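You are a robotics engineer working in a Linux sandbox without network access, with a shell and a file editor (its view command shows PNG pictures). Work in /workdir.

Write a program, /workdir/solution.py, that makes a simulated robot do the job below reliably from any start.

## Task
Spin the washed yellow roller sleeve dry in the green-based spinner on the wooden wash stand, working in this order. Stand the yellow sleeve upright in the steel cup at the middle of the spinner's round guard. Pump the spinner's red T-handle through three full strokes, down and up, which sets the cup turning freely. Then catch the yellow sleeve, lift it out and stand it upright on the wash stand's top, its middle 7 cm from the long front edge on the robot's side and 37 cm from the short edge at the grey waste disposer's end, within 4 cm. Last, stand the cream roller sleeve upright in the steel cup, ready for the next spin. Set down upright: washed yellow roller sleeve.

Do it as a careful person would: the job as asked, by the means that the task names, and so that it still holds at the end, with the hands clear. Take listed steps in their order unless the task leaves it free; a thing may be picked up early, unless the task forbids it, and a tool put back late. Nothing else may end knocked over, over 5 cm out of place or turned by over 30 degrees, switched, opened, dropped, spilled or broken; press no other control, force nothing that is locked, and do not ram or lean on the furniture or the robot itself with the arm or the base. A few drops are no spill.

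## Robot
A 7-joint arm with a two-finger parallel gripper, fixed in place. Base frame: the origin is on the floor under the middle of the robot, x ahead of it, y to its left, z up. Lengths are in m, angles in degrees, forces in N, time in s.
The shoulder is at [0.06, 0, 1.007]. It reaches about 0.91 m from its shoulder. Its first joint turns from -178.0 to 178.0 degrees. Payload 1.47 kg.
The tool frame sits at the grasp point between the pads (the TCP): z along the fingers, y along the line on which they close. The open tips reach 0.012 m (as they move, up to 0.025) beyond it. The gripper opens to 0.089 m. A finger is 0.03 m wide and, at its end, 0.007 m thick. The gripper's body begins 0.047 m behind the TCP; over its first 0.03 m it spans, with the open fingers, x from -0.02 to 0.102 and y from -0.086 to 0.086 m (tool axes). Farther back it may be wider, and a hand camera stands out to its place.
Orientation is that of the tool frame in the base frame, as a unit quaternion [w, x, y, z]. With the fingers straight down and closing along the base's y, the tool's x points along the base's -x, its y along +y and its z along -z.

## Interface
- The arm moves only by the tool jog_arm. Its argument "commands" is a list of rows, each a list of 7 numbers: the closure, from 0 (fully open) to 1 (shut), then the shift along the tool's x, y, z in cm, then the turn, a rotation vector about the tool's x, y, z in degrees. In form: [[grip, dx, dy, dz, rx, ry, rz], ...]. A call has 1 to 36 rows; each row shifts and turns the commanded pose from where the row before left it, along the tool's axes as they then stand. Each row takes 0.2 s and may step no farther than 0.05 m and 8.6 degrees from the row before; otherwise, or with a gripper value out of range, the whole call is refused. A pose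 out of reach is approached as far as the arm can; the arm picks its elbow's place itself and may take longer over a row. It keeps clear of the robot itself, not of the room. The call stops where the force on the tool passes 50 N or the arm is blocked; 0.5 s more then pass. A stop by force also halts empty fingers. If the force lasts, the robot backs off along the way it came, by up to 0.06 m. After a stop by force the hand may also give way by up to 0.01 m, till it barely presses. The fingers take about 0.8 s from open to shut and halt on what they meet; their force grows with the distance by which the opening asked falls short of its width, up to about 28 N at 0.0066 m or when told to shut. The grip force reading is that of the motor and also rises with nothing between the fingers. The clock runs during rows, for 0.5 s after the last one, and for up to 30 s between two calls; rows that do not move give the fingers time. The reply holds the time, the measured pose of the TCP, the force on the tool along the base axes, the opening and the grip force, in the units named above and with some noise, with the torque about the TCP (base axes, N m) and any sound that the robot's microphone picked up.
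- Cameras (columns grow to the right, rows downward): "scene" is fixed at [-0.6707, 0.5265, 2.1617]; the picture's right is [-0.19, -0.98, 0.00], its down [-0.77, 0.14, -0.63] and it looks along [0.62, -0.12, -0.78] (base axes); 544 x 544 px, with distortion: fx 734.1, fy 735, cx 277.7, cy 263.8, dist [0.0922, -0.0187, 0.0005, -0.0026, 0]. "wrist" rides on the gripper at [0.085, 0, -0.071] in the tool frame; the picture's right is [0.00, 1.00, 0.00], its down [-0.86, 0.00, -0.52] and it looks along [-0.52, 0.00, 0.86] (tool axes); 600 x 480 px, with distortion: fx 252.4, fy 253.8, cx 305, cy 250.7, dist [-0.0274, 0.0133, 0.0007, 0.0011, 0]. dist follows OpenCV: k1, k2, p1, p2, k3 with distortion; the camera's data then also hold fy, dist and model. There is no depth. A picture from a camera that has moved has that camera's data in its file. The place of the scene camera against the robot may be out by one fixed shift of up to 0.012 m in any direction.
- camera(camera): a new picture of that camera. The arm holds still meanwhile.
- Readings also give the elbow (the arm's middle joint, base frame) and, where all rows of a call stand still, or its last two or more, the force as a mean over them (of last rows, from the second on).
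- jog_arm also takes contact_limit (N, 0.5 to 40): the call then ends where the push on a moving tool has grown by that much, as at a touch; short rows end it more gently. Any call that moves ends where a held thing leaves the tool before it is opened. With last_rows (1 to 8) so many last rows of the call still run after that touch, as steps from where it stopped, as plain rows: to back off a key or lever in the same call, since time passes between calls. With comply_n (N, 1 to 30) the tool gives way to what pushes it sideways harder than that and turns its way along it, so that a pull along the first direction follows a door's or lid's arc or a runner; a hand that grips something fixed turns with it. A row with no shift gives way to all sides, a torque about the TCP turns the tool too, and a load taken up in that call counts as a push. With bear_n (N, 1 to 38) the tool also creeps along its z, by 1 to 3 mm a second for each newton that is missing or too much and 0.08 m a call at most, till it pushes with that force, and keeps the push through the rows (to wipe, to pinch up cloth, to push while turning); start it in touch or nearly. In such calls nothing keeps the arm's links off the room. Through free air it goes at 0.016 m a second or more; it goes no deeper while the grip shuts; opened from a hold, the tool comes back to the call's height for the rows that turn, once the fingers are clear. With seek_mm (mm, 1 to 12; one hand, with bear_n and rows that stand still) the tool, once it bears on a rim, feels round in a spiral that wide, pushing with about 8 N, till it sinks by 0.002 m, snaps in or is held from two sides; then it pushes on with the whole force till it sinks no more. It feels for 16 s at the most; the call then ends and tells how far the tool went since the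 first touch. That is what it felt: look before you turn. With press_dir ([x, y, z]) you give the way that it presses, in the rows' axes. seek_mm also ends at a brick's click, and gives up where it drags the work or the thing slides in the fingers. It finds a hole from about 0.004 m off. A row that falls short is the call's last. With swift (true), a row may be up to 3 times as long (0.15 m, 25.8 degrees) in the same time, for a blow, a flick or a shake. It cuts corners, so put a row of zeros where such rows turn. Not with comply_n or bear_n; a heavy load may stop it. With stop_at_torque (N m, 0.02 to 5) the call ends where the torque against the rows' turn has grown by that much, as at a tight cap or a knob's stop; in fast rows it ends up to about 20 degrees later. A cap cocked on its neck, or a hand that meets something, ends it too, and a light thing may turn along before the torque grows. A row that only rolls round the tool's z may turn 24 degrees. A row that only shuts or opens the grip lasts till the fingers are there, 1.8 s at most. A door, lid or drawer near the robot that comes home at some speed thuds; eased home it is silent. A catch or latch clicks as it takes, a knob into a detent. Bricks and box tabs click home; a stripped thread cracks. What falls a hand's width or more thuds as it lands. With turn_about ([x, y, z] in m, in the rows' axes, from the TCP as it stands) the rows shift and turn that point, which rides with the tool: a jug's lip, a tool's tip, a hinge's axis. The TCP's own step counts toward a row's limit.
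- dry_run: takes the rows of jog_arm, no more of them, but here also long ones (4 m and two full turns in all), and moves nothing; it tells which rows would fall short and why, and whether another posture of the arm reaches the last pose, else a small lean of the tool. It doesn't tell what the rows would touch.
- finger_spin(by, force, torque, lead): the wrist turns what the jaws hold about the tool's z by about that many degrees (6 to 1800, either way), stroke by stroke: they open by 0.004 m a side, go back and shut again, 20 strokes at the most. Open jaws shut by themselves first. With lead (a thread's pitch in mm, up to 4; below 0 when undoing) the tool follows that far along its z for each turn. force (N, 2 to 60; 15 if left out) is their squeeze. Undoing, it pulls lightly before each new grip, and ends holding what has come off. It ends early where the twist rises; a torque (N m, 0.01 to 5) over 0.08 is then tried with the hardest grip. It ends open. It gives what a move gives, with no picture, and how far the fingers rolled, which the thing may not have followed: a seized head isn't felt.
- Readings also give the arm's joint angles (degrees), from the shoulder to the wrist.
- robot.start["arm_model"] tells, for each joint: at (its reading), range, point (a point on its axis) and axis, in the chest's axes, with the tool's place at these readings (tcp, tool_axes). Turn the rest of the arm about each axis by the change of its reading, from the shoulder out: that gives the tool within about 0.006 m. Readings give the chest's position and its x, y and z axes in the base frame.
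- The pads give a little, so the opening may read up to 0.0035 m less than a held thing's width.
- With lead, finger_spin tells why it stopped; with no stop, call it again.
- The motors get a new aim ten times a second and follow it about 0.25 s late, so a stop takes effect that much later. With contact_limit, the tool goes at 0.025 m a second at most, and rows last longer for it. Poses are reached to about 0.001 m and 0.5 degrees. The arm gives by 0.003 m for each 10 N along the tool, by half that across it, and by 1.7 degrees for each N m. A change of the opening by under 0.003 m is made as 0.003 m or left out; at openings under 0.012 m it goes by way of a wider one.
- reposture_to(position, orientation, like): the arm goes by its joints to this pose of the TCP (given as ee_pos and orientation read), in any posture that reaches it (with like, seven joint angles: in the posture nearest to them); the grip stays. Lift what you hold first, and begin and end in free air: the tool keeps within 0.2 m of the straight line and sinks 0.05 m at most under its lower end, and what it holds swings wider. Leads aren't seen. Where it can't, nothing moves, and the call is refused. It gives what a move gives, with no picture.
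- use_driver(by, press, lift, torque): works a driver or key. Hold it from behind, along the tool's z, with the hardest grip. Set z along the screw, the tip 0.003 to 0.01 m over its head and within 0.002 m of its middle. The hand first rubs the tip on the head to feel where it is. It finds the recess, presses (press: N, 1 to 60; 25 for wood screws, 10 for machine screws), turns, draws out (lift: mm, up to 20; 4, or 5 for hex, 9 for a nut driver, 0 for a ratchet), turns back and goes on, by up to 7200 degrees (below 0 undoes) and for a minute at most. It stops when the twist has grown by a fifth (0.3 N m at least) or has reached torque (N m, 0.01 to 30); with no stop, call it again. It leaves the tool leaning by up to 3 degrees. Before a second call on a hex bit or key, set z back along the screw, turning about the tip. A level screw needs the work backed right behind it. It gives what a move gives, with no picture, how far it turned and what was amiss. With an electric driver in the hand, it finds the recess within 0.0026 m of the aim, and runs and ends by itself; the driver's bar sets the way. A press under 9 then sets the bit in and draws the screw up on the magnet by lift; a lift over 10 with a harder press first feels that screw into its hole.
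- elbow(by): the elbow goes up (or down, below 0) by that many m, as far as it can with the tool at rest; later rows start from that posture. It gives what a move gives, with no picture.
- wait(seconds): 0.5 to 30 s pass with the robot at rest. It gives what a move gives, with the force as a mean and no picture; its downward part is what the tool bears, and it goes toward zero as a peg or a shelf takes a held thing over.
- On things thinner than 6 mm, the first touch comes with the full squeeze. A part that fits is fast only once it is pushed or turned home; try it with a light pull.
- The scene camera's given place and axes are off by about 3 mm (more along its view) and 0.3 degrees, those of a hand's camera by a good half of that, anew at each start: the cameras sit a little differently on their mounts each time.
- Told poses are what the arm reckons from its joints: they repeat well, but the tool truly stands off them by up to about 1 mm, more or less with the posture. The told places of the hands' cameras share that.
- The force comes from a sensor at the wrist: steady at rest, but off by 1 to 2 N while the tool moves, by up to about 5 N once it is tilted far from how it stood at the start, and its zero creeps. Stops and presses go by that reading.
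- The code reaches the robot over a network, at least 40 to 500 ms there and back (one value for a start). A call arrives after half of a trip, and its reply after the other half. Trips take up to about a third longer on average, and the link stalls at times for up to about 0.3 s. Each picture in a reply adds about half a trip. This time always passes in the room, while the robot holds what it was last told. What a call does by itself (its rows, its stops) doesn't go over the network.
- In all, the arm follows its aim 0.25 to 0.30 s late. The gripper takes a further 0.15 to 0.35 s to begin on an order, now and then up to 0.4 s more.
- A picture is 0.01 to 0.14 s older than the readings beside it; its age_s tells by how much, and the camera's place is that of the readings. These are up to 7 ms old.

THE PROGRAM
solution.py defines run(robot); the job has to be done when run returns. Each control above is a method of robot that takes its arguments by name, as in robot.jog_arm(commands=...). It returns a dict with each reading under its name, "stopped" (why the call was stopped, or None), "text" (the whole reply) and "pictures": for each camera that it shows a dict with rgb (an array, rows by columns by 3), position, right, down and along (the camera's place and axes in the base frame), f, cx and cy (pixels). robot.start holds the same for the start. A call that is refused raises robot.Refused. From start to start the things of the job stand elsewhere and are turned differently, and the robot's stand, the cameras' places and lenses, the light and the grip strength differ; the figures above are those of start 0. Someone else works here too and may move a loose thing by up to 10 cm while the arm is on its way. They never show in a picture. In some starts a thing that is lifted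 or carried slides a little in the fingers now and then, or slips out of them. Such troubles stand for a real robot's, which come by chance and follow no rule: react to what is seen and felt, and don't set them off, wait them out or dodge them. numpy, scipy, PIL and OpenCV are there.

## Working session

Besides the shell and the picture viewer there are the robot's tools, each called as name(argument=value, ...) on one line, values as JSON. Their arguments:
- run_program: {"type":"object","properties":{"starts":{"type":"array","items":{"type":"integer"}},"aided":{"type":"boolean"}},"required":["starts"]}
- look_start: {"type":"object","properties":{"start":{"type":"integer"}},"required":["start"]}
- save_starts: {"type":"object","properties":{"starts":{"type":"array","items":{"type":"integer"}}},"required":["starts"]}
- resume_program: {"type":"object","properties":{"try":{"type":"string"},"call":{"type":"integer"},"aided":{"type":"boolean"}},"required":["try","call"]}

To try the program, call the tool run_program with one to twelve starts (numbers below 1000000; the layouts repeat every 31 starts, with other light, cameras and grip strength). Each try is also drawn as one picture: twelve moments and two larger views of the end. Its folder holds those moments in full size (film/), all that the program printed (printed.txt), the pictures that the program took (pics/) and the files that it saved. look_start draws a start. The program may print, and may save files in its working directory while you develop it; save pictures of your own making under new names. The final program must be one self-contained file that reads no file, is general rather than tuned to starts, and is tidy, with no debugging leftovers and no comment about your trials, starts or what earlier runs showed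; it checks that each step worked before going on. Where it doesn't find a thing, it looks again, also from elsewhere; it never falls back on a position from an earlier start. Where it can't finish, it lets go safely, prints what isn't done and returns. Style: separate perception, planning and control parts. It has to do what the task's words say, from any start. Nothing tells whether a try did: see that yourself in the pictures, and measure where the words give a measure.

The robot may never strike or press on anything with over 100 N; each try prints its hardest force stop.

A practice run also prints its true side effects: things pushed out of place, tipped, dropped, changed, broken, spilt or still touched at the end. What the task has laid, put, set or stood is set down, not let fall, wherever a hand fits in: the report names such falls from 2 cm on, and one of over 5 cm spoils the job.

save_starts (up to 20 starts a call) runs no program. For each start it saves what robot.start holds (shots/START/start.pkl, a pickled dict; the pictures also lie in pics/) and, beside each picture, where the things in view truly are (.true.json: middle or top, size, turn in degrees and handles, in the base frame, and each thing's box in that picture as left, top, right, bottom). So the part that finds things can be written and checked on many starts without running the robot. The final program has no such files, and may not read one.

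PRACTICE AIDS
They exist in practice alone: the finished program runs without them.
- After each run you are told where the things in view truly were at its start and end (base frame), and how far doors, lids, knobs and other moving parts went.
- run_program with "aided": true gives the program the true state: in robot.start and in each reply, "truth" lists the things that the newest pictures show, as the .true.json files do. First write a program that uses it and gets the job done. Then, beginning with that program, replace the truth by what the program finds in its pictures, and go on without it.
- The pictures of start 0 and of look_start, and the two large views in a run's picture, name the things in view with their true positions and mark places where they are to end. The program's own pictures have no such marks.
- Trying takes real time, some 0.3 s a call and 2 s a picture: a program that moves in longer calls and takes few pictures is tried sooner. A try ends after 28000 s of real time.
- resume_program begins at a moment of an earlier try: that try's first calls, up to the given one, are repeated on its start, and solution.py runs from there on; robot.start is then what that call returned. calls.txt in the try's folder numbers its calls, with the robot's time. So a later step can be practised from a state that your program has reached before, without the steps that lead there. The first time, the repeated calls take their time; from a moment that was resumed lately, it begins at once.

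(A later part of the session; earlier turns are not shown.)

run_program(starts=[9,10,11,12,13,14,15,16,8,28], aided=true)

```text
start 9: the program ran to its end; ended at 144 s after 85 calls; force stops 0; side effects: none; picture: runs/015_start9/film.png
truly, at the start (base frame, m): washed roller sleeve middle [0.413, 0.33, 1.014], turned 133.0 degrees; roller spinner cup top [0.353, 0.58, 0.952], turned -45.0 degrees; roller spinner plunger middle [0.459, 0.474, 1.122], slid to -0.0 (shut 0.0, open 0.08); wash stand top top [0.544, 0.417, 0.9], turned -45.0 degrees; roller sleeve middle [0.249, 0.477, 1.014], turned 166.0 degrees; water heater switch middle [0.439, 0.44, 1.415], turned to -7.0 degrees (shut -7.0, open 7.0); waste disposer reset button middle [0.647, 0.23, 1.162], slid to -0.0 (shut 0.0, open 0.003)
truly, at the end (base frame, m): washed roller sleeve middle [0.472, 0.303, 1.014], turned -16.0 degrees; roller spinner plunger middle [0.459, 0.474, 1.122], slid to -0.0 (shut 0.0, open 0.08); wash stand top top [0.544, 0.417, 0.9], turned -45.0 degrees; roller sleeve middle [0.351, 0.579, 1.066], turned 157.0 degrees; water heater thermostat middle [0.314, 0.555, 1.405], turned to 0.0 degrees (shut 0.0, open 160.0); roller spinner spindle middle [0.353, 0.58, 0.97], turned to 7407.7 degrees (shut 0.0, open 360.0); water heater switch middle [0.439, 0.44, 1.415], turned to -7.0 degrees (shut -7.0, open 7.0); water heater inlet valve middle [0.467, 0.689, 1.23], turned to 90.0 degrees (shut 90.0, open 0.0); waste disposer reset button middle [0.647, 0.23, 1.162], slid to -0.0 (shut 0.0, open 0.003)
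truly, parts that move: roller spinner plunger slides from 0 (shut) to 80 (open) mm: -0 at the start, -0 to 80 on the way, -0 at the end; water heater switch turns from -7 (shut) to 7 (open) degrees: -7 at the start, -7 to -7 on the way, -7 at the end; waste disposer reset button slides from 0 (shut) to 3 (open) mm: -0 at the start, -0 to -0 on the way, -0 at the end; water heater thermostat turns from 0 (shut) to 160 (open) degrees: 0 at the start, 0 to 0 on the way, 0 at the end; water heater inlet valve turns from 90 (shut) to 0 (open) degrees: 90 at the start, 90 to 90 on the way, 90 at the end; roller spinner spindle turns from 0 (shut) to 360 (open) degrees: 0 at the start, 0 to 7408.4 on the way, 7407.7 at the end; waste disposer shaft turns from 0 (shut) to 360 (open) degrees: 0 at the start, 0 to 0 on the way, 0 at the end; waste disposer switch turns from -7 (shut) to 7 (open) degrees: -7 at the start, -7 to -7 on the way, -7 at the end
d yellow [('yellow', [0.03, -0.129, 1.014], 1), ('cream', [-0.251, -0.166, 1.014], 0)] inhand [ 0.3  0.6 -2.1] tilt 1
  gap 0.0889
  back     t 111.3 err [-1.  -0.1 -0.2] 0.3 dq 2 g 1.00 gap 0.0889 ff 0.0 F [-0.3, 0.1, -0.3]   
   look after yellow [('yellow', [0.03, -0.132, 1.014], 0), ('cream', [-0.251, -0.166, 1.014], 0)] 
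 plan (1, np.float64(0.993777313278589), np.float64(7.08057470698868)) [0, 0]
  to       t 115.2 err [-0.   0.3 -0.8] 0.2 dq 1 g 1.00 gap 0.0889 ff 0.0 F [0.0, -0.3, -0.3]   
   look before cream [('yellow', [0.03, -0.132, 1.014], 0), ('cream', [-0.251, -0.166, 1.014], 0)] 
  at       t 117.8 err [-0.1  0.1  0.9] 0.2 dq 1 g 1.00 gap 0.0889 ff 0.1 F [-0.3, -0.1, -0.3]   
   look at cream [('yellow', [0.03, -0.132, 1.014], 0), ('cream', [-0.251, -0.166, 1.014], 0)] 
  gap 0.0436 4.2 119.9
   look gripped cream [('yellow', [0.03, -0.132, 1.014], 0), ('cream', [-0.252, -0.165, 1.014], 1)] inhand [-0.7  0.9 -2.2] tilt 1
  carry    t 122.9 err [-0.2  0.7 -1.4] 0.1 dq 4 g 1.00 gap 0.0436 ff 3.6 F [-0.3, -0.2, -0.7] inhand [-0.6  1.5 -1.6] tilt 0  
   look carry cream [('yellow', [0.03, -0.132, 1.014], 0), ('cream', [-0.252, -0.164, 1.174], 0)] inhand [-0.6  1.5 -2.6] tilt 0
  carry    t 125.4 err [ 0.3  0.6 -0.5] 0.3 dq 0 g 1.00 gap 0.0436 ff 4.6 F [-0.4, -0.1, -0.9] inhand [ 0.2  0.9 -2.5] tilt 0  
  carry    t 127.5 err [ 0.4 -0.3 -0.3] 0.3 dq 1 g 1.00 gap 0.0436 ff 4.2 F [-0.4, -0.2, -0.5] inhand [-0.1  0.9 -1.7] tilt 1  
  carry    t 129.8 err [-0.5  0.1  0.2] 0.3 dq 1 g 1.00 gap 0.0436 ff 3.8 F [-0.5, -0.2, -0.8] inhand [-0.9  1.7 -2.2] tilt 1  
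  carry    t 131.5 err [0.4 0.3 0.3] 0.3 dq 1 g 1.00 gap 0.0436 ff 3.9 F [-0.5, -0.1, -0.7] inhand [-0.1  1.7 -2.3] tilt 0  
   look carry cream [('yellow', [0.03, -0.132, 1.014], 0), ('cream', [-0.25, -0.018, 1.15], 0)] inhand [-0.1  1.7 -2.3] tilt 0
  align    t 132.9 err [ 0.4 -0.6 -0.5] 0.3 dq 0 g 1.00 gap 0.0436 ff 4.0 F [-0.2, -0.4, -0.5] inhand [ 0.3  1.7 -1.8] tilt 0  
  lower stopped in row 20: the force on the tool changed by as much  [ 0.283  -0.3781 -0.424 ] 138.9 inhand [-0.7  1.3 -1.9] tilt 1 F [ 0.1414  0.     -0.1   ] T [0.0141 0.0141 0.03  ]
   look seated cream [('yellow', [0.03, -0.132, 1.014], 0), ('cream', [-0.25, -0.021, 1.066], 1)] inhand [-0.7  1.3 -1.9] tilt 1
  gap 0.0886
  back     t 143.6 err [-0.9 -0.8  0.1] 0.2 dq 2 g 1.00 gap 0.0886 ff 0.0 F [-0.3, 0.0, -0.3]   
   look after cream [('yellow', [0.03, -0.132, 1.014], 0), ('cream', [-0.251, -0.022, 1.066], 0)] 
DONE

start 10: the program ran to its end; ended at 136 s after 82 calls; force stops 0; side effects: none; picture: runs/015_start10/film.png
truly, at the start (base frame, m): washed roller sleeve middle [0.361, 0.218, 1.014], turned 92.0 degrees; roller spinner plunger middle [0.51, 0.11, 1.122], slid to -0.0 (shut 0.0, open 0.08); wash stand top top [0.53, 0.01, 0.9], turned -90.0 degrees; roller sleeve middle [0.375, 0.385, 1.014], turned -90.0 degrees; water heater thermostat middle [0.465, 0.27, 1.405], turned to 0.0 degrees (shut 0.0, open 160.0); water heater inlet valve middle [0.668, 0.256, 1.23], turned to 90.0 degrees (shut 90.0, open 0.0)
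truly, at the end (base frame, m): washed roller sleeve middle [0.398, -0.019, 1.014], turned -44.0 degrees; roller spinner plunger middle [0.51, 0.11, 1.122], slid to -0.0 (shut 0.0, open 0.08); roller sleeve middle [0.509, 0.259, 1.066], turned -130.0 degrees; water heater thermostat middle [0.465, 0.27, 1.405], turned to 0.0 degrees (shut 0.0, open 160.0); water heater inlet valve middle [0.668, 0.256, 1.23], turned to 90.0 degrees (shut 90.0, open 0.0); roller spinner spindle middle [0.51, 0.26, 0.97], turned to 7817.4 degrees (shut 0.0, open 360.0)
truly, parts that move: roller spinner plunger slides from 0 (shut) to 80 (open) mm: -0 at the start, -0 to 80 on the way, -0 at the end; water heater thermostat turns from 0 (shut) to 160 (open) degrees: 0 at the start, 0 to 0 on the way, 0 at the end; water heater inlet valve turns from 90 (shut) to 0 (open) degrees: 90 at the start, 90 to 90 on the way, 90 at the end; waste disposer reset button slides from 0 (shut) to 3 (open) mm: -0 at the start, -0 to -0 on the way, -0 at the end; water heater switch turns from -7 (shut) to 7 (open) degrees: -7 at the start, -7 to -7 on the way, -7 at the end; roller spinner spindle turns from 0 (shut) to 360 (open) degrees: 0 at the start, 0 to 7820.2 on the way, 7817.4 at the end; waste disposer shaft turns from 0 (shut) to 360 (open) degrees: 0 at the start, 0 to 0 on the way, 0 at the end; waste disposer switch turns from -7 (shut) to 7 (open) degrees: -7 at the start, -7 to -7 on the way, -7 at the end
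e tool changed by as much a [-0.7567  0.3476  0.2622] 99.1 inhand [ 0.9 -0.  -2.3] tilt 1 F [0. 0. 1.] T [-0.07  0.   -0.02]
   look seated yellow [('yellow', [0.029, -0.131, 1.014], 1), ('cream', [-0.375, -0.155, 1.014], 0)] inhand [ 0.9 -0.  -2.3] tilt 1
  gap 0.0888
  back     t 103.8 err [ 0.2 -0.7 -0.5] 0.4 dq 0 g 1.00 gap 0.0888 ff 0.0 F [-0.9, -0.2, -0.6]   
   look after yellow [('yellow', [0.029, -0.132, 1.014], 0), ('cream', [-0.375, -0.155, 1.014], 0)] 
 plan (1, np.float64(0.9940355181162278), np.float64(6.414363529998278)) [0, 0]
  to       t 108.3 err [0.1 1.4 0.9] 0.6 dq 1 g 1.00 gap 0.0888 ff 0.1 F [-0.4, -0.4, -0.3]   
   look before cream [('yellow', [0.029, -0.132, 1.014], 0), ('cream', [-0.375, -0.155, 1.014], 0)] 
  at       t 110.8 err [-0.2  0.1  0.5] 0.3 dq 1 g 1.00 gap 0.0888 ff 0.0 F [-0.9, -0.3, -0.2]   
   look at cream [('yellow', [0.029, -0.132, 1.014], 0), ('cream', [-0.375, -0.155, 1.014], 0)] 
  gap 0.0432 3.5 113.2
   look gripped cream [('yellow', [0.029, -0.132, 1.014], 0), ('cream', [-0.375, -0.154, 1.014], 0)] inhand [ 0.4  1.  -1.6] tilt 0
  carry    t 116.1 err [-1.4  0.3 -1.3] 0.5 dq 0 g 1.00 gap 0.0432 ff 3.0 F [-0.5, -0.4, -0.9] inhand [-0.1  1.3 -1.7] tilt 1  
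   look carry cream [('yellow', [0.029, -0.132, 1.014], 0), ('cream', [-0.376, -0.153, 1.175], 1)] inhand [-0.1  1.3 -1.7] tilt 1
  carry    t 119.3 err [0.1 1.  0.6] 0.3 dq 0 g 1.00 gap 0.0432 ff 2.6 F [-0.4, 0.0, -0.7] inhand [ 0.6  1.6 -1.6] tilt 1  
  carry    t 121.8 err [ 0.6  0.4 -0.9] 0.4 dq 0 g 1.00 gap 0.0429 ff 3.2 F [-0.5, -0.1, -0.9] inhand [ 0.6  0.8 -1.1] tilt 1  
  carry    t 123.6 err [-0.1 -0.4  0.4] 0.4 dq 0 g 1.00 gap 0.0432 ff 3.1 F [-0.6, -0.3, -0.8] inhand [ 0.7  1.  -1.4] tilt 0  
   look carry cream [('yellow', [0.029, -0.132, 1.014], 0), ('cream', [-0.249, -0.019, 1.151], 0)] inhand [ 0.7  1.  -1.4] tilt 0
  align    t 125.0 err [-0.9  0.3 -0.5] 0.4 dq 0 g 1.00 gap 0.0429 ff 2.9 F [-0.3, 0.2, -1.0] inhand [ 1.3  1.3 -0.9] tilt 0  
  lower stopped in row 20: the force on the tool changed by as much  [-0.1269 -0.1979 -0.5352] 130.9 inhand [0.4 0.4 0.1] tilt 1 F [-0.2  0.2  0.1] T [-0.01  0.   -0.04]
   look seated cream [('yellow', [0.029, -0.132, 1.014], 0), ('cream', [-0.25, -0.021, 1.067], 1)] inhand [0.4 0.4 0.1] tilt 1
  gap 0.0883
  back     t 135.8 err [0.2 0.3 0.6] 0.3 dq 0 g 1.00 gap 0.0883 ff 0.0 F [-0.6, -0.1, -0.2]   
   look after cream [('yellow', [0.029, -0.132, 1.014], 0), ('cream', [-0.249, -0.021, 1.066], 0)] 
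DONE

start 11: the program ran to its end; ended at 170 s after 87 calls; force stops 0; side effects: none; picture: runs/015_start11/film.png
truly, at the start (base frame, m): washed roller sleeve middle [0.56, 0.283, 1.014], turned 133.0 degrees; roller spinner plunger middle [0.566, 0.438, 1.122], slid to -0.0 (shut 0.0, open 0.08); wash stand top top [0.651, 0.382, 0.9], turned -45.0 degrees; roller sleeve middle [0.407, 0.404, 1.014], turned -45.0 degrees
truly, at the end (base frame, m): washed roller sleeve middle [0.58, 0.268, 1.014], turned -177.0 degrees; roller spinner cup top [0.46, 0.544, 0.952], turned 11.0 degrees; roller spinner plunger middle [0.566, 0.438, 1.122], slid to -0.0 (shut 0.0, open 0.08); wash stand top top [0.651, 0.382, 0.9], turned -45.0 degrees; roller sleeve middle [0.459, 0.545, 1.066], turned -82.0 degrees; roller spinner spindle middle [0.46, 0.544, 0.97], turned to 8336.0 degrees (shut 0.0, open 360.0); water heater thermostat middle [0.421, 0.52, 1.405], turned to 0.0 degrees (shut 0.0, open 160.0); water heater inlet valve middle [0.574, 0.653, 1.23], turned to 90.0 degrees (shut 90.0, open 0.0); water heater switch middle [0.546, 0.404, 1.415], turned to -7.0 degrees (shut -7.0, open 7.0)
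truly, parts that move: roller spinner plunger slides from 0 (shut) to 80 (open) mm: -0 at the start, -0 to 80 on the way, -0 at the end; water heater switch turns from -7 (shut) to 7 (open) degrees: -7 at the start, -7 to -7 on the way, -7 at the end; water heater thermostat turns from 0 (shut) to 160 (open) degrees: 0 at the start, 0 to 0 on the way, 0 at the end; water heater inlet valve turns from 90 (shut) to 0 (open) degrees: 90 at the start, 90 to 90 on the way, 90 at the end; roller spinner spindle turns from 0 (shut) to 360 (open) degrees: 0 at the start, 0 to 8340 on the way, 8336 at the end; waste disposer reset button slides from 0 (shut) to 3 (open) mm: -0 at the start, -0 to -0 on the way, -0 at the end; waste disposer shaft turns from 0 (shut) to 360 (open) degrees: 0 at the start, 0 to 0 on the way, 0 at the end; waste disposer switch turns from -7 (shut) to 7 (open) degrees: -7 at the start, -7 to -7 on the way, -7 at the end
 look seated yellow [('yellow', [0.03, -0.132, 1.015], 0), ('cream', [-0.188, -0.157, 1.014], 0)] inhand [0.8 1.2 1. ] tilt 0
  gap 0.0888
  back     t 134.2 err [-0.1 -0.5 -0.4] 0.3 dq 0 g 1.00 gap 0.0888 ff 0.0 F [0.5, -0.4, 1.0]   
   look after yellow [('yellow', [0.03, -0.131, 1.014], 0), ('cream', [-0.188, -0.157, 1.014], 0)] 
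 plan (1, np.float64(0.9961702729284923), np.float64(8.424557660342867)) [0, 0]
  to       t 138.6 err [ 0.1 -0.1 -0.7] 0.3 dq 0 g 1.00 gap 0.0888 ff 0.1 F [-0.9, 0.2, 0.1]   
   look before cream [('yellow', [0.03, -0.131, 1.014], 0), ('cream', [-0.188, -0.157, 1.014], 0)] 
  at       t 141.6 err [ 0.3 -0.1  0.3] 0.4 dq 5 g 1.00 gap 0.0888 ff 0.0 F [-1.0, 0.4, 0.1]   
   look at cream [('yellow', [0.03, -0.131, 1.014], 0), ('cream', [-0.188, -0.157, 1.014], 0)] 
  gap 0.0435 3.2 144.0
   look gripped cream [('yellow', [0.03, -0.131, 1.014], 0), ('cream', [-0.189, -0.156, 1.014], 0)] inhand [-1.   1.  -1.9] tilt 0
  carry    t 147.2 err [-0.   0.6 -1.5] 0.3 dq 3 g 1.00 gap 0.0432 ff 3.6 F [-1.0, 0.3, -0.4] inhand [-1.   0.1 -1.5] tilt 1  
   look carry cream [('yellow', [0.03, -0.131, 1.014], 0), ('cream', [-0.189, -0.156, 1.174], 1)] inhand [-1.   0.1 -2.5] tilt 1
  carry    t 150.5 err [-0.3  0.4 -0.2] 0.6 dq 1 g 1.00 gap 0.0432 ff 3.5 F [0.0, -0.1, -0.1] inhand [-0.7  0.4 -1.8] tilt 1  
  carry    t 152.7 err [ 0.5  0.2 -0.8] 0.3 dq 1 g 1.00 gap 0.0432 ff 3.1 F [-0.2, 0.0, -0.2] inhand [-0.6 -0.3 -2.2] tilt 1  
  carry    t 155.3 err [-0.7  0.3 -0.6] 0.3 dq 3 g 1.00 gap 0.0432 ff 2.7 F [-0.2, -0.2, 0.1] inhand [-0.5 -0.  -1.4] tilt 1  
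  carry    t 157.1 err [0.4 0.1 0.2] 0.7 dq 2 g 1.00 gap 0.0432 ff 3.6 F [-0.2, -0.2, 0.1] inhand [-0.3  0.1 -2.2] tilt 1  
   look carry cream [('yellow', [0.03, -0.131, 1.014], 0), ('cream', [-0.25, -0.021, 1.15], 1)] inhand [-0.3  0.1 -2.2] tilt 1
  align    t 158.7 err [-0.2  0.1  0.1] 0.2 dq 1 g 1.00 gap 0.0432 ff 2.9 F [-0.3, 0.1, 0.1] inhand [-0.3 -0.1 -2.3] tilt 1  
  lower stopped in row 20: the force on the tool changed by as much  [-0.1643 -0.6741 -0.4591] 164.9 inhand [-0.4 -0.8 -0.7] tilt 0 F [ 0.4243  0.     -0.4   ] T [0.0566 0.0141 0.05  ]
   look seated cream [('yellow', [0.03, -0.131, 1.014], 0), ('cream', [-0.251, -0.021, 1.067], 0)] inhand [-1.1 -0.1 -0.7] tilt 0
  gap 0.0883
  back     t 169.5 err [-0.3 -0.3 -0. ] 0.2 dq 2 g 1.00 gap 0.0883 ff 0.1 F [-0.1, -0.1, 0.4]   
   look after cream [('yellow', [0.03, -0.131, 1.014], 0), ('cream', [-0.251, -0.021, 1.066], 0)] 
DONE

start 12: the program ran to its end; ended at 162 s after 88 calls; force stops 0; side effects: none; picture: runs/015_start12/film.png
truly, at the start (base frame, m): washed roller sleeve middle [0.268, -0.247, 1.014], turned -174.0 degrees; roller spinner cup top [0.544, -0.177, 0.952], turned -135.0 degrees; roller spinner plunger middle [0.438, -0.283, 1.122], slid to -0.0 (shut 0.0, open 0.08); wash stand top top [0.382, -0.368, 0.9], turned -135.0 degrees; roller sleeve middle [0.36, -0.166, 1.014], turned -136.0 degrees; water heater thermostat middle [0.52, -0.138, 1.405], turned to 0.0 degrees (shut 0.0, open 160.0); water heater switch middle [0.404, -0.263, 1.415], turned to -7.0 degrees (shut -7.0, open 7.0); roller spinner spindle middle [0.544, -0.177, 0.97], turned to 0.0 degrees (shut 0.0, open 360.0)
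truly, at the end (base frame, m): washed roller sleeve middle [0.269, -0.298, 1.014], turned 137.0 degrees; roller spinner plunger middle [0.438, -0.283, 1.122], slid to -0.0 (shut 0.0, open 0.08); wash stand top top [0.382, -0.368, 0.9], turned -135.0 degrees; roller sleeve middle [0.543, -0.176, 1.066], turned -116.0 degrees; water heater thermostat middle [0.52, -0.138, 1.405], turned to 0.0 degrees (shut 0.0, open 160.0); water heater switch middle [0.404, -0.263, 1.415], turned to -7.0 degrees (shut -7.0, open 7.0); roller spinner spindle middle [0.544, -0.177, 0.97], turned to 7886.8 degrees (shut 0.0, open 360.0); water heater inlet valve middle [0.653, -0.291, 1.23], turned to 90.0 degrees (shut 90.0, open 0.0); waste disposer reset button middle [0.194, -0.47, 1.162], slid to -0.0 (shut 0.0, open 0.003)
truly, parts that move: roller spinner plunger slides from 0 (shut) to 80 (open) mm: -0 at the start, -0 to 80 on the way, -0 at the end; water heater thermostat turns from 0 (shut) to 160 (open) degrees: 0 at the start, 0 to 0 on the way, 0 at the end; water heater switch turns from -7 (shut) to 7 (open) degrees: -7 at the start, -7 to -7 on the way, -7 at the end; roller spinner spindle turns from 0 (shut) to 360 (open) degrees: 0 at the start, 0 to 7887.3 on the way, 7886.8 at the end; waste disposer reset button slides from 0 (shut) to 3 (open) mm: -0 at the start, -0 to -0 on the way, -0 at the end; water heater inlet valve turns from 90 (shut) to 0 (open) degrees: 90 at the start, 90 to 90 on the way, 90 at the end; waste disposer shaft turns from 0 (shut) to 360 (open) degrees: 0 at the start, 0 to 0 on the way, 0 at the end; waste disposer switch turns from -7 (shut) to 7 (open) degrees: -7 at the start, -7 to -7 on the way, -7 at the end
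h a [0.6946 0.5724 0.1083] 127.5 inhand [-0.2  1.4 -0.4] tilt 0 F [-0.     -0.1414  0.2   ] T [-0.0141  0.0141  0.    ]
   look seated yellow [('yellow', [0.03, -0.13, 1.015], 0), ('cream', [-0.127, -0.158, 1.014], 0)] inhand [-0.2  1.4 -0.4] tilt 0
  gap 0.0888
  back     t 132.1 err [-0.8  0.2  0.4] 0.2 dq 1 g 0.97 gap 0.0888 ff 0.0 F [-1.7, -0.9, 0.4]   
   look after yellow [('yellow', [0.03, -0.129, 1.014], 0), ('cream', [-0.127, -0.158, 1.014], 0)] 
 plan (1, np.float64(0.968203997580751), np.float64(6.135640701095113)) [0, 0]
  to       t 135.4 err [-0.4 -0.3  0.5] 0.3 dq 1 g 1.00 gap 0.0888 ff 0.2 F [-2.1, -0.8, 0.2]   
   look before cream [('yellow', [0.03, -0.129, 1.014], 0), ('cream', [-0.127, -0.158, 1.014], 0)] 
  at       t 138.1 err [ 1.   0.5 -0.3] 0.4 dq 1 g 0.97 gap 0.0888 ff 0.1 F [-1.7, -0.1, 0.4]   
   look at cream [('yellow', [0.03, -0.129, 1.014], 0), ('cream', [-0.127, -0.158, 1.014], 0)] 
  gap 0.0439 4.9 140.8
   look gripped cream [('yellow', [0.03, -0.129, 1.014], 0), ('cream', [-0.127, -0.158, 1.014], 1)] inhand [-0.4  0.9 -0.8] tilt 1
  carry    t 143.7 err [-0.   0.2 -1. ] 0.3 dq 0 g 1.00 gap 0.0439 ff 4.1 F [-1.9, -0.9, -0.2] inhand [-0.3  1.5 -1. ] tilt 1  
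   look carry cream [('yellow', [0.03, -0.129, 1.014], 0), ('cream', [-0.127, -0.157, 1.176], 1)] inhand [-0.3  1.5 -1. ] tilt 1
  carry    t 146.2 err [ 0.5  0.2 -0. ] 0.3 dq 0 g 1.00 gap 0.0439 ff 3.3 F [-1.9, -0.3, 0.0] inhand [-0.7  1.3 -1. ] tilt 1  
  carry    t 148.5 err [-0.3  0.5 -0.2] 0.3 dq 1 g 1.00 gap 0.0439 ff 3.4 F [-1.9, -0.1, -0.1] inhand [-0.4  1.  -0.8] tilt 1  
  carry    t 150.2 err [ 0.3 -0.1  0.1] 0.4 dq 0 g 1.00 gap 0.0439 ff 3.6 F [-1.9, -0.1, 0.0] inhand [-0.9  1.6 -0.1] tilt 0  
   look carry cream [('yellow', [0.03, -0.129, 1.014], 0), ('cream', [-0.25, -0.018, 1.152], 0)] inhand [-0.9  1.6 -0.1] tilt 0
  align    t 151.5 err [ 0.1 -0.  -0.2] 0.3 dq 0 g 1.00 gap 0.0439 ff 3.6 F [-1.7, 0.1, 0.0] inhand [-0.1  1.7 -0.9] tilt 0  
  lower stopped in row 20: the force on the tool changed by as much  [-0.1997 -1.1553  0.4926] 157.3 inhand [-0.5  1.2 -0.6] tilt 1 F [ 0.2121 -0.0707  0.8   ] T [0.0283 0.0283 0.04  ]
   look seated cream [('yellow', [0.03, -0.129, 1.014], 0), ('cream', [-0.25, -0.022, 1.066], 1)] inhand [-0.5  1.2 -0.6] tilt 1
  gap 0.0888
  back     t 161.9 err [ 0. -1. -0.] 0.1 dq 0 g 1.00 gap 0.0888 ff 0.2 F [-1.8, -0.2, 0.5]   
   look after cream [('yellow', [0.03, -0.129, 1.014], 0), ('cream', [-0.25, -0.022, 1.066], 0)] 
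DONE

start 13: the program ran to its end; ended at 136 s after 88 calls; force stops 0; side effects: none; picture: runs/015_start13/film.png
truly, at the start (base frame, m): washed roller sleeve middle [0.358, -0.238, 1.014], turned 169.0 degrees; roller spinner plunger middle [0.438, -0.354, 1.122], slid to -0.0 (shut 0.0, open 0.08); wash stand top top [0.382, -0.438, 0.9], turned -135.0 degrees; roller sleeve middle [0.484, -0.103, 1.014], turned -124.0 degrees; water heater thermostat middle [0.52, -0.208, 1.405], turned to 0.0 degrees (shut 0.0, open 160.0); water heater switch middle [0.404, -0.333, 1.415], turned to -7.0 degrees (shut -7.0, open 7.0)
truly, at the end (base frame, m): washed roller sleeve middle [0.269, -0.367, 1.014], turned -106.0 degrees; roller spinner plunger middle [0.438, -0.354, 1.122], slid to -0.0 (shut 0.0, open 0.08); wash stand top top [0.382, -0.438, 0.9], turned -135.0 degrees; roller sleeve middle [0.544, -0.247, 1.066], turned -143.0 degrees; water heater thermostat middle [0.52, -0.208, 1.405], turned to 0.0 degrees (shut 0.0, open 160.0); roller spinner spindle middle [0.544, -0.247, 0.97], turned to 7297.1 degrees (shut 0.0, open 360.0); water heater inlet valve middle [0.653, -0.361, 1.23], turned to 90.0 degrees (shut 90.0, open 0.0); water heater switch middle [0.404, -0.333, 1.415], turned to -7.0 degrees (shut -7.0, open 7.0)
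truly, parts that move: roller spinner plunger slides from 0 (shut) to 80 (open) mm: -0 at the start, -0 to 80 on the way, -0 at the end; water heater thermostat turns from 0 (shut) to 160 (open) degrees: 0 at the start, 0 to 0 on the way, 0 at the end; water heater switch turns from -7 (shut) to 7 (open) degrees: -7 at the start, -7 to -7 on the way, -7 at the end; waste disposer reset button slides from 0 (shut) to 3 (open) mm: -0 at the start, -0 to -0 on the way, -0 at the end; water heater inlet valve turns from 90 (shut) to 0 (open) degrees: 90 at the start, 90 to 90 on the way, 90 at the end; roller spinner spindle turns from 0 (shut) to 360 (open) degrees: 0 at the start, 0 to 7299.1 on the way, 7297.1 at the end; waste disposer shaft turns from 0 (shut) to 360 (open) degrees: 0 at the start, 0 to 0 on the way, 0 at the end; waste disposer switch turns from -7 (shut) to 7 (open) degrees: -7 at the start, -7 to -7 on the way, -7 at the end
 changed by as much a [-0.3692 -0.0259  0.5653] 102.7 inhand [ 0.8  1.9 -1.2] tilt 0 F [ 0.      0.1414 -0.2   ] T [ 0.0071 -0.0071 -0.02  ]
   look seated yellow [('yellow', [0.03, -0.13, 1.014], 0), ('cream', [-0.309, -0.165, 1.014], 0)] inhand [ 0.8  1.9 -1.2] tilt 0
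  gap 0.0887
  back     t 107.1 err [-0.1 -0.3 -0.1] 0.3 dq 0 g 1.00 gap 0.0887 ff 0.2 F [0.3, -0.1, 0.3]   
   look after yellow [('yellow', [0.03, -0.13, 1.014], 0), ('cream', [-0.309, -0.165, 1.014], 0)] 
 plan (1, np.float64(0.9986873700702423), np.float64(5.822826307010073)) [0, 0]
  to       t 110.9 err [0.5 0.5 1.8] 0.7 dq 1 g 1.00 gap 0.0887 ff 0.1 F [0.3, 0.0, 0.1]   
   look before cream [('yellow', [0.03, -0.13, 1.014], 0), ('cream', [-0.309, -0.165, 1.014], 0)] 
  at       t 113.2 err [-0.7  0.6 -0.9] 0.4 dq 1 g 1.00 gap 0.0887 ff 0.1 F [0.2, 0.1, 0.1]   
   look at cream [('yellow', [0.03, -0.13, 1.014], 0), ('cream', [-0.309, -0.165, 1.014], 0)] 
  gap 0.0435 3.6 115.1
   look gripped cream [('yellow', [0.03, -0.13, 1.014], 0), ('cream', [-0.31, -0.164, 1.014], 1)] inhand [-0.3  0.3 -0.7] tilt 1
  carry    t 117.9 err [-1.  -0.1 -1.1] 0.3 dq 1 g 1.00 gap 0.0435 ff 3.1 F [0.0, 0.0, -0.6] inhand [-0.2  1.4  0.1] tilt 0  
   look carry cream [('yellow', [0.03, -0.13, 1.014], 0), ('cream', [-0.31, -0.163, 1.176], 0)] inhand [-0.2  1.4 -0.9] tilt 0
  carry    t 120.5 err [-0.3  0.8  0.6] 0.4 dq 0 g 1.00 gap 0.0435 ff 3.2 F [0.4, 0.1, -0.4] inhand [ 0.1  1.2 -0.6] tilt 1  
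  carry    t 122.9 err [ 0.3 -0.3 -0.2] 0.4 dq 1 g 1.00 gap 0.0435 ff 3.3 F [0.4, 0.2, 0.0] inhand [-0.1  1.2  0.2] tilt 0  
  carry    t 124.5 err [-0.7 -0.5 -0.2] 0.1 dq 1 g 1.00 gap 0.0435 ff 3.0 F [0.5, 0.2, -0.1] inhand [ 0.4  0.7 -0.8] tilt 1  
   look carry cream [('yellow', [0.03, -0.13, 1.014], 0), ('cream', [-0.25, -0.02, 1.151], 1)] inhand [ 0.4  0.7 -0.8] tilt 1
  align    t 125.7 err [-0.2  0.2 -0.1] 0.1 dq 0 g 1.00 gap 0.0435 ff 3.4 F [0.5, 0.1, -0.1] inhand [ 0.3  0.8 -0.7] tilt 1  
  lower stopped in row 20: the force on the tool changed by as much  [ 0.1988  0.1816 -0.5961] 131.6 inhand [ 0.5  1.5 -0.2] tilt 1 F [-0.0707  0.2121 -0.1   ] T [ 0.0212 -0.0071 -0.02  ]
   look seated cream [('yellow', [0.03, -0.13, 1.014], 0), ('cream', [-0.25, -0.019, 1.066], 1)] inhand [ 0.5  1.5 -0.2] tilt 1
  gap 0.0887
  back     t 135.8 err [ 0.3 -0.2  0.5] 0.3 dq 1 g 1.00 gap 0.0887 ff 0.0 F [0.4, 0.2, 0.4]   
   look after cream [('yellow', [0.03, -0.13, 1.014], 0), ('cream', [-0.25, -0.021, 1.066], 0)] 
DONE

start 14: the program ran to its end; ended at 159 s after 84 calls; force stops 0; side effects: none; picture: runs/015_start14/film.png
truly, at the start (base frame, m): washed roller sleeve middle [0.27, -0.457, 1.014], turned 38.0 degrees; roller spinner cup top [0.544, -0.389, 0.952], turned -135.0 degrees; roller spinner plunger middle [0.438, -0.495, 1.122], slid to -0.0 (shut 0.0, open 0.08); wash stand top top [0.382, -0.58, 0.9], turned -135.0 degrees; roller sleeve middle [0.424, -0.305, 1.014], turned -85.0 degrees
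truly, at the end (base frame, m): washed roller sleeve middle [0.268, -0.509, 1.014], turned -138.0 degrees; roller spinner plunger middle [0.438, -0.495, 1.122], slid to -0.0 (shut 0.0, open 0.08); wash stand top top [0.382, -0.58, 0.9], turned -135.0 degrees; roller sleeve middle [0.544, -0.389, 1.066], turned -85.0 degrees; water heater thermostat middle [0.52, -0.35, 1.405], turned to 0.0 degrees (shut 0.0, open 160.0); roller spinner spindle middle [0.544, -0.389, 0.97], turned to 7368.3 degrees (shut 0.0, open 360.0); water heater inlet valve middle [0.653, -0.503, 1.23], turned to 90.0 degrees (shut 90.0, open 0.0); water heater switch middle [0.404, -0.475, 1.415], turned to -7.0 degrees (shut -7.0, open 7.0); waste disposer reset button middle [0.194, -0.682, 1.162], slid to -0.0 (shut 0.0, open 0.003)
truly, parts that move: roller spinner plunger slides from 0 (shut) to 80 (open) mm: -0 at the start, -0 to 80 on the way, -0 at the end; water heater thermostat turns from 0 (shut) to 160 (open) degrees: 0 at the start, 0 to 0 on the way, 0 at the end; water heater switch turns from -7 (shut) to 7 (open) degrees: -7 at the start, -7 to -7 on the way, -7 at the end; water heater inlet valve turns from 90 (shut) to 0 (open) degrees: 90 at the start, 90 to 90 on the way, 90 at the end; roller spinner spindle turns from 0 (shut) to 360 (open) degrees: 0 at the start, -0.3 to 7369.6 on the way, 7368.3 at the end; waste disposer reset button slides from 0 (shut) to 3 (open) mm: -0 at the start, -0 to -0 on the way, -0 at the end; waste disposer shaft turns from 0 (shut) to 360 (open) degrees: 0 at the start, 0 to 0 on the way, 0 at the end; waste disposer switch turns from -7 (shut) to 7 (open) degrees: -7 at the start, -7 to -7 on the way, -7 at the end
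s much a [-0.3577 -0.5601  0.5877] 118.6 inhand [ 1.8  1.7 -1.2] tilt 0 F [-0.2828  0.      1.1   ] T [ 0.0283 -0.0141 -0.04  ]
   look seated yellow [('yellow', [0.03, -0.13, 1.014], 0), ('cream', [-0.224, -0.165, 1.014], 0)] inhand [ 1.8  1.7 -1.2] tilt 0
  gap 0.0888
  back     t 123.9 err [-0.  -0.3  0.1] 0.5 dq 0 g 1.00 gap 0.0888 ff 0.0 F [0.1, -0.3, 0.8]   
   look after yellow [('yellow', [0.03, -0.131, 1.014], 0), ('cream', [-0.224, -0.165, 1.014], 0)] 
 plan (1, np.float64(0.9981837300950973), np.float64(6.4215748140159725)) [0, 0]
  to       t 128.3 err [-0.6  0.6 -0. ] 0.3 dq 0 g 1.00 gap 0.0888 ff 0.0 F [0.0, -0.3, 0.4]   
   look before cream [('yellow', [0.03, -0.131, 1.014], 0), ('cream', [-0.224, -0.165, 1.014], 0)] 
  at       t 131.6 err [ 0.3 -0.1 -0.7] 0.2 dq 1 g 1.00 gap 0.0888 ff 0.1 F [0.4, -0.5, 0.5]   
   look at cream [('yellow', [0.03, -0.131, 1.014], 0), ('cream', [-0.224, -0.165, 1.014], 0)] 
  gap 0.0429 4.1 134.9
   look gripped cream [('yellow', [0.03, -0.131, 1.014], 0), ('cream', [-0.224, -0.165, 1.014], 0)] inhand [-0.4  0.5 -0.3] tilt 0
  carry    t 138.2 err [-0.9  0.8 -0.2] 0.2 dq 0 g 1.00 gap 0.0429 ff 3.9 F [0.0, -0.3, -0.3] inhand [0.3 1.3 0.2] tilt 0  
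   look carry cream [('yellow', [0.03, -0.131, 1.014], 0), ('cream', [-0.225, -0.163, 1.177], 0)] inhand [ 0.3  1.3 -0.8] tilt 0
  carry    t 139.9 err [ 0.4  0.1 -0.7] 0.2 dq 0 g 1.00 gap 0.0429 ff 3.8 F [0.1, -0.5, -0.2] inhand [-0.2  1.1 -0.3] tilt 0  
  carry    t 142.5 err [ 0.2  0.  -0.3] 0.2 dq 1 g 1.00 gap 0.0429 ff 4.0 F [0.3, -0.1, 0.0] inhand [ 0.2  1.1 -0.7] tilt 0  
  carry    t 144.3 err [0.1 0.2 0.1] 0.6 dq 1 g 1.00 gap 0.0429 ff 4.5 F [0.1, -0.3, -0.1] inhand [-0.3  1.1 -0.1] tilt 1  
   look carry cream [('yellow', [0.03, -0.131, 1.014], 0), ('cream', [-0.25, -0.019, 1.152], 1)] inhand [-0.3  1.1 -0.1] tilt 1
  align    t 146.1 err [-0.2 -0.3 -0.2] 0.2 dq 0 g 1.00 gap 0.0429 ff 3.8 F [0.4, -0.2, 0.0] inhand [-0.3  1.6  0.1] tilt 0  
  lower stopped in row 20: the force on the tool changed by as much  [0.085  0.1358 0.1304] 152.4 inhand [ 0.2  0.5 -0.2] tilt 0 F [-0.0707 -0.2121  0.4   ] T [-0.      0.0141 -0.01  ]
   look seated cream [('yellow', [0.03, -0.131, 1.014], 0), ('cream', [-0.25, -0.021, 1.066], 0)] inhand [ 0.2  0.5 -0.2] tilt 0
  gap 0.0888
  back     t 157.9 err [-0.2 -0.3 -0.5] 0.2 dq 1 g 1.00 gap 0.0888 ff 0.0 F [0.3, -0.3, 0.3]   
   look after cream [('yellow', [0.03, -0.131, 1.014], 0), ('cream', [-0.25, -0.021, 1.066], 0)] 
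DONE

start 15: the program ran to its end; ended at 402 s after 282 calls; force stops 0; side effects: roller sleeve is still touched; picture: runs/015_start15/film.png
truly, at the start (base frame, m): washed roller sleeve middle [0.521, 0.026, 1.014], turned 134.0 degrees; roller spinner plunger middle [0.66, 0.06, 1.122], slid to -0.0 (shut 0.0, open 0.08); wash stand top top [0.68, -0.04, 0.9], turned -90.0 degrees; roller sleeve middle [0.506, 0.224, 1.014], turned 92.0 degrees; water heater switch middle [0.622, 0.05, 1.415], turned to -7.0 degrees (shut -7.0, open 7.0); waste disposer reset button middle [0.62, -0.245, 1.162], slid to -0.0 (shut 0.0, open 0.003); water heater thermostat middle [0.615, 0.22, 1.405], turned to 0.0 degrees (shut 0.0, open 160.0)
truly, at the end (base frame, m): washed roller sleeve middle [0.549, -0.07, 1.014], turned -90.0 degrees; roller spinner plunger middle [0.66, 0.06, 1.122], slid to -0.0 (shut 0.0, open 0.08); roller sleeve middle [0.659, 0.206, 1.135], turned 44.0 degrees; water heater inlet valve middle [0.818, 0.206, 1.23], turned to 90.0 degrees (shut 90.0, open 0.0); water heater thermostat middle [0.615, 0.22, 1.405], turned to 0.0 degrees (shut 0.0, open 160.0); roller spinner spindle middle [0.66, 0.21, 0.97], turned to 7368.4 degrees (shut 0.0, open 360.0); water heater switch middle [0.622, 0.05, 1.415], turned to -7.0 degrees (shut -7.0, open 7.0)
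truly, parts that move: roller spinner plunger slides from 0 (shut) to 80 (open) mm: -0 at the start, -0 to 80 on the way, -0 at the end; water heater switch turns from -7 (shut) to 7 (open) degrees: -7 at the start, -7 to -7 on the way, -7 at the end; waste disposer reset button slides from 0 (shut) to 3 (open) mm: -0 at the start, -0 to -0 on the way, -0 at the end; water heater thermostat turns from 0 (shut) to 160 (open) degrees: 0 at the start, 0 to 0 on the way, 0 at the end; water heater inlet valve turns from 90 (shut) to 0 (open) degrees: 90 at the start, 90 to 90 on the way, 90 at the end; roller spinner spindle turns from 0 (shut) to 360 (open) degrees: 0 at the start, -0.8 to 7385.2 on the way, 7368.4 at the end; waste disposer shaft turns from 0 (shut) to 360 (open) degrees: 0 at the start, 0 to 0 on the way, 0 at the end; waste disposer switch turns from -7 (shut) to 7 (open) degrees: -7 at the start, -7 to -7 on the way, -7 at the end
g 1.00 gap 0.0424 ff 2.7 F [1.2, 0.1, -1.2] inhand [ 2.2  6.4 -8. ] tilt 4  
  lower stopped in row 3: the force on the tool changed by as much a [-4.0683  2.8433 65.1133] 354.1 inhand [ 2.1  6.  -7.8] tilt 4 F [-0.6  0.2  1. ] T [-0.09 -0.03 -0.08]
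  !!RIM [-0.004  0.004] F [-0.2  0.1  3.7] T [-0.04 -0.03 -0.07]
  peck     t 358.8 err [-0.8 -0.3 -0.1] 0.5 dq 1 g 1.00 gap 0.0424 ff 2.1 F [1.4, 0.3, -1.0] inhand [ 1.6  6.4 -8.1] tilt 5  
  lower stopped in row 4: the force on the tool changed by as much a [-5.2683  0.0433 65.1133] 361.7 inhand [ 2.   6.2 -7.9] tilt 5 F [-0.2 -0.5  0.8] T [ 0.03 -0.05 -0.01]
  !!RIM [-0.005  0.002] F [ 0.2 -0.6  3. ] T [ 0.12 -0.05  0.  ]
  peck     t 366.3 err [ 0.6  0.1 -0.1] 0.5 dq 1 g 1.00 gap 0.0424 ff 2.1 F [1.6, 0.2, -1.4] inhand [ 1.6  6.5 -7.3] tilt 5  
  lower stopped in row 4: the force on the tool changed by as much a [-4.0683 -2.5567 63.2133] 369.1 inhand [ 1.9  6.7 -7. ] tilt 5 F [-0.3  0.1  0.1] T [-0.03 -0.02 -0.03]
  !!RIM [-0.004 -0.   ] F [-0.1 -0.2  0.5] T [-0.   -0.02 -0.02]
  peck     t 373.6 err [ 0.1  0.5 -0.1] 0.3 dq 0 g 1.00 gap 0.0424 ff 2.9 F [1.5, 0.5, -0.9] inhand [ 1.4  6.1 -6.6] tilt 4  
  lower stopped in row 4: the force on the tool changed by as much a [-2.6683 -4.0567 63.1133] 376.4 inhand [ 1.7  6.2 -6.8] tilt 4 F [ 0.4 -0.4  0.7] T [ 0.02 -0.    0.06]
  !!RIM [-0.003 -0.003] F [ 0.2 -0.4  3. ] T [0.07 0.01 0.06]
  peck     t 381.1 err [0.3 0.4 0.8] 0.2 dq 0 g 1.00 gap 0.0424 ff 2.0 F [0.9, 0.4, -0.7] inhand [ 1.7  6.7 -7. ] tilt 4  
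  lower stopped in row 4: the force on the tool changed by as much a [ 0.0317 -4.5567 63.1133] 383.9 inhand [ 2.   6.7 -6.8] tilt 4 F [0.2 0.3 0.2] T [ 0.02 -0.02  0.01]
  !!RIM [ 0.    -0.003] F [-0.  -0.1  2.8] T [ 0.08 -0.01  0.03]
  peck     t 388.6 err [0.4 0.5 0.8] 0.5 dq 1 g 1.00 gap 0.0424 ff 2.2 F [1.2, 0.1, -0.8] inhand [ 1.6  6.5 -7. ] tilt 5  
  lower stopped in row 4: the force on the tool changed by as much a [ 2.5317 -3.7567 62.7133] 391.4 inhand [ 2.   6.4 -6.4] tilt 5 F [-0.4 -0.3 -0.5] T [ 0.09 -0.04 -0.02]
  !!RIM [ 0.002 -0.002] F [-0.7 -0.5  2.5] T [ 0.15 -0.04 -0.01]
  peck     t 396.1 err [-0.5 -0.3  0.3] 0.5 dq 1 g 1.00 gap 0.0424 ff 1.9 F [0.8, 0.7, -1.2] inhand [ 2.   6.9 -6.5] tilt 5  
  lower stopped in row 4: the force on the tool changed by as much a [ 4.1317 -2.7567 61.8133] 398.9 inhand [ 1.8  6.1 -5.5] tilt 5 F [ 0.2  0.8 -0.2] T [-0.03  0.   -0.03]
  !!RIM [ 0.004 -0.001] F [-0.4  0.7  2.9] T [ 0.02 -0.02 -0.05]
NOT DONE rim

start 16: the program ran to its end; ended at 163 s after 82 calls; force stops 0; side effects: none; picture: runs/015_start16/film.png
truly, at the start (base frame, m): washed roller sleeve middle [0.333, 0.248, 1.014], turned -62.0 degrees; roller spinner plunger middle [0.495, 0.297, 1.122], slid to -0.0 (shut 0.0, open 0.08); wash stand top top [0.58, 0.24, 0.9], turned -45.0 degrees; roller sleeve middle [0.212, 0.389, 1.014], turned 52.0 degrees; water heater switch middle [0.475, 0.263, 1.415], turned to -7.0 degrees (shut -7.0, open 7.0); water heater thermostat middle [0.35, 0.378, 1.405], turned to 0.0 degrees (shut 0.0, open 160.0); waste disposer reset button middle [0.682, 0.053, 1.162], slid to -0.0 (shut 0.0, open 0.003)
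truly, at the end (base frame, m): washed roller sleeve middle [0.51, 0.127, 1.014], turned -44.0 degrees; roller spinner plunger middle [0.495, 0.297, 1.122], slid to -0.0 (shut 0.0, open 0.08); roller sleeve middle [0.389, 0.402, 1.066], turned 45.0 degrees; water heater thermostat middle [0.35, 0.378, 1.405], turned to 0.0 degrees (shut 0.0, open 160.0); water heater inlet valve middle [0.503, 0.512, 1.23], turned to 90.0 degrees (shut 90.0, open 0.0); roller spinner spindle middle [0.389, 0.403, 0.97], turned to 7561.2 degrees (shut 0.0, open 360.0); water heater switch middle [0.475, 0.263, 1.415], turned to -7.0 degrees (shut -7.0, open 7.0)
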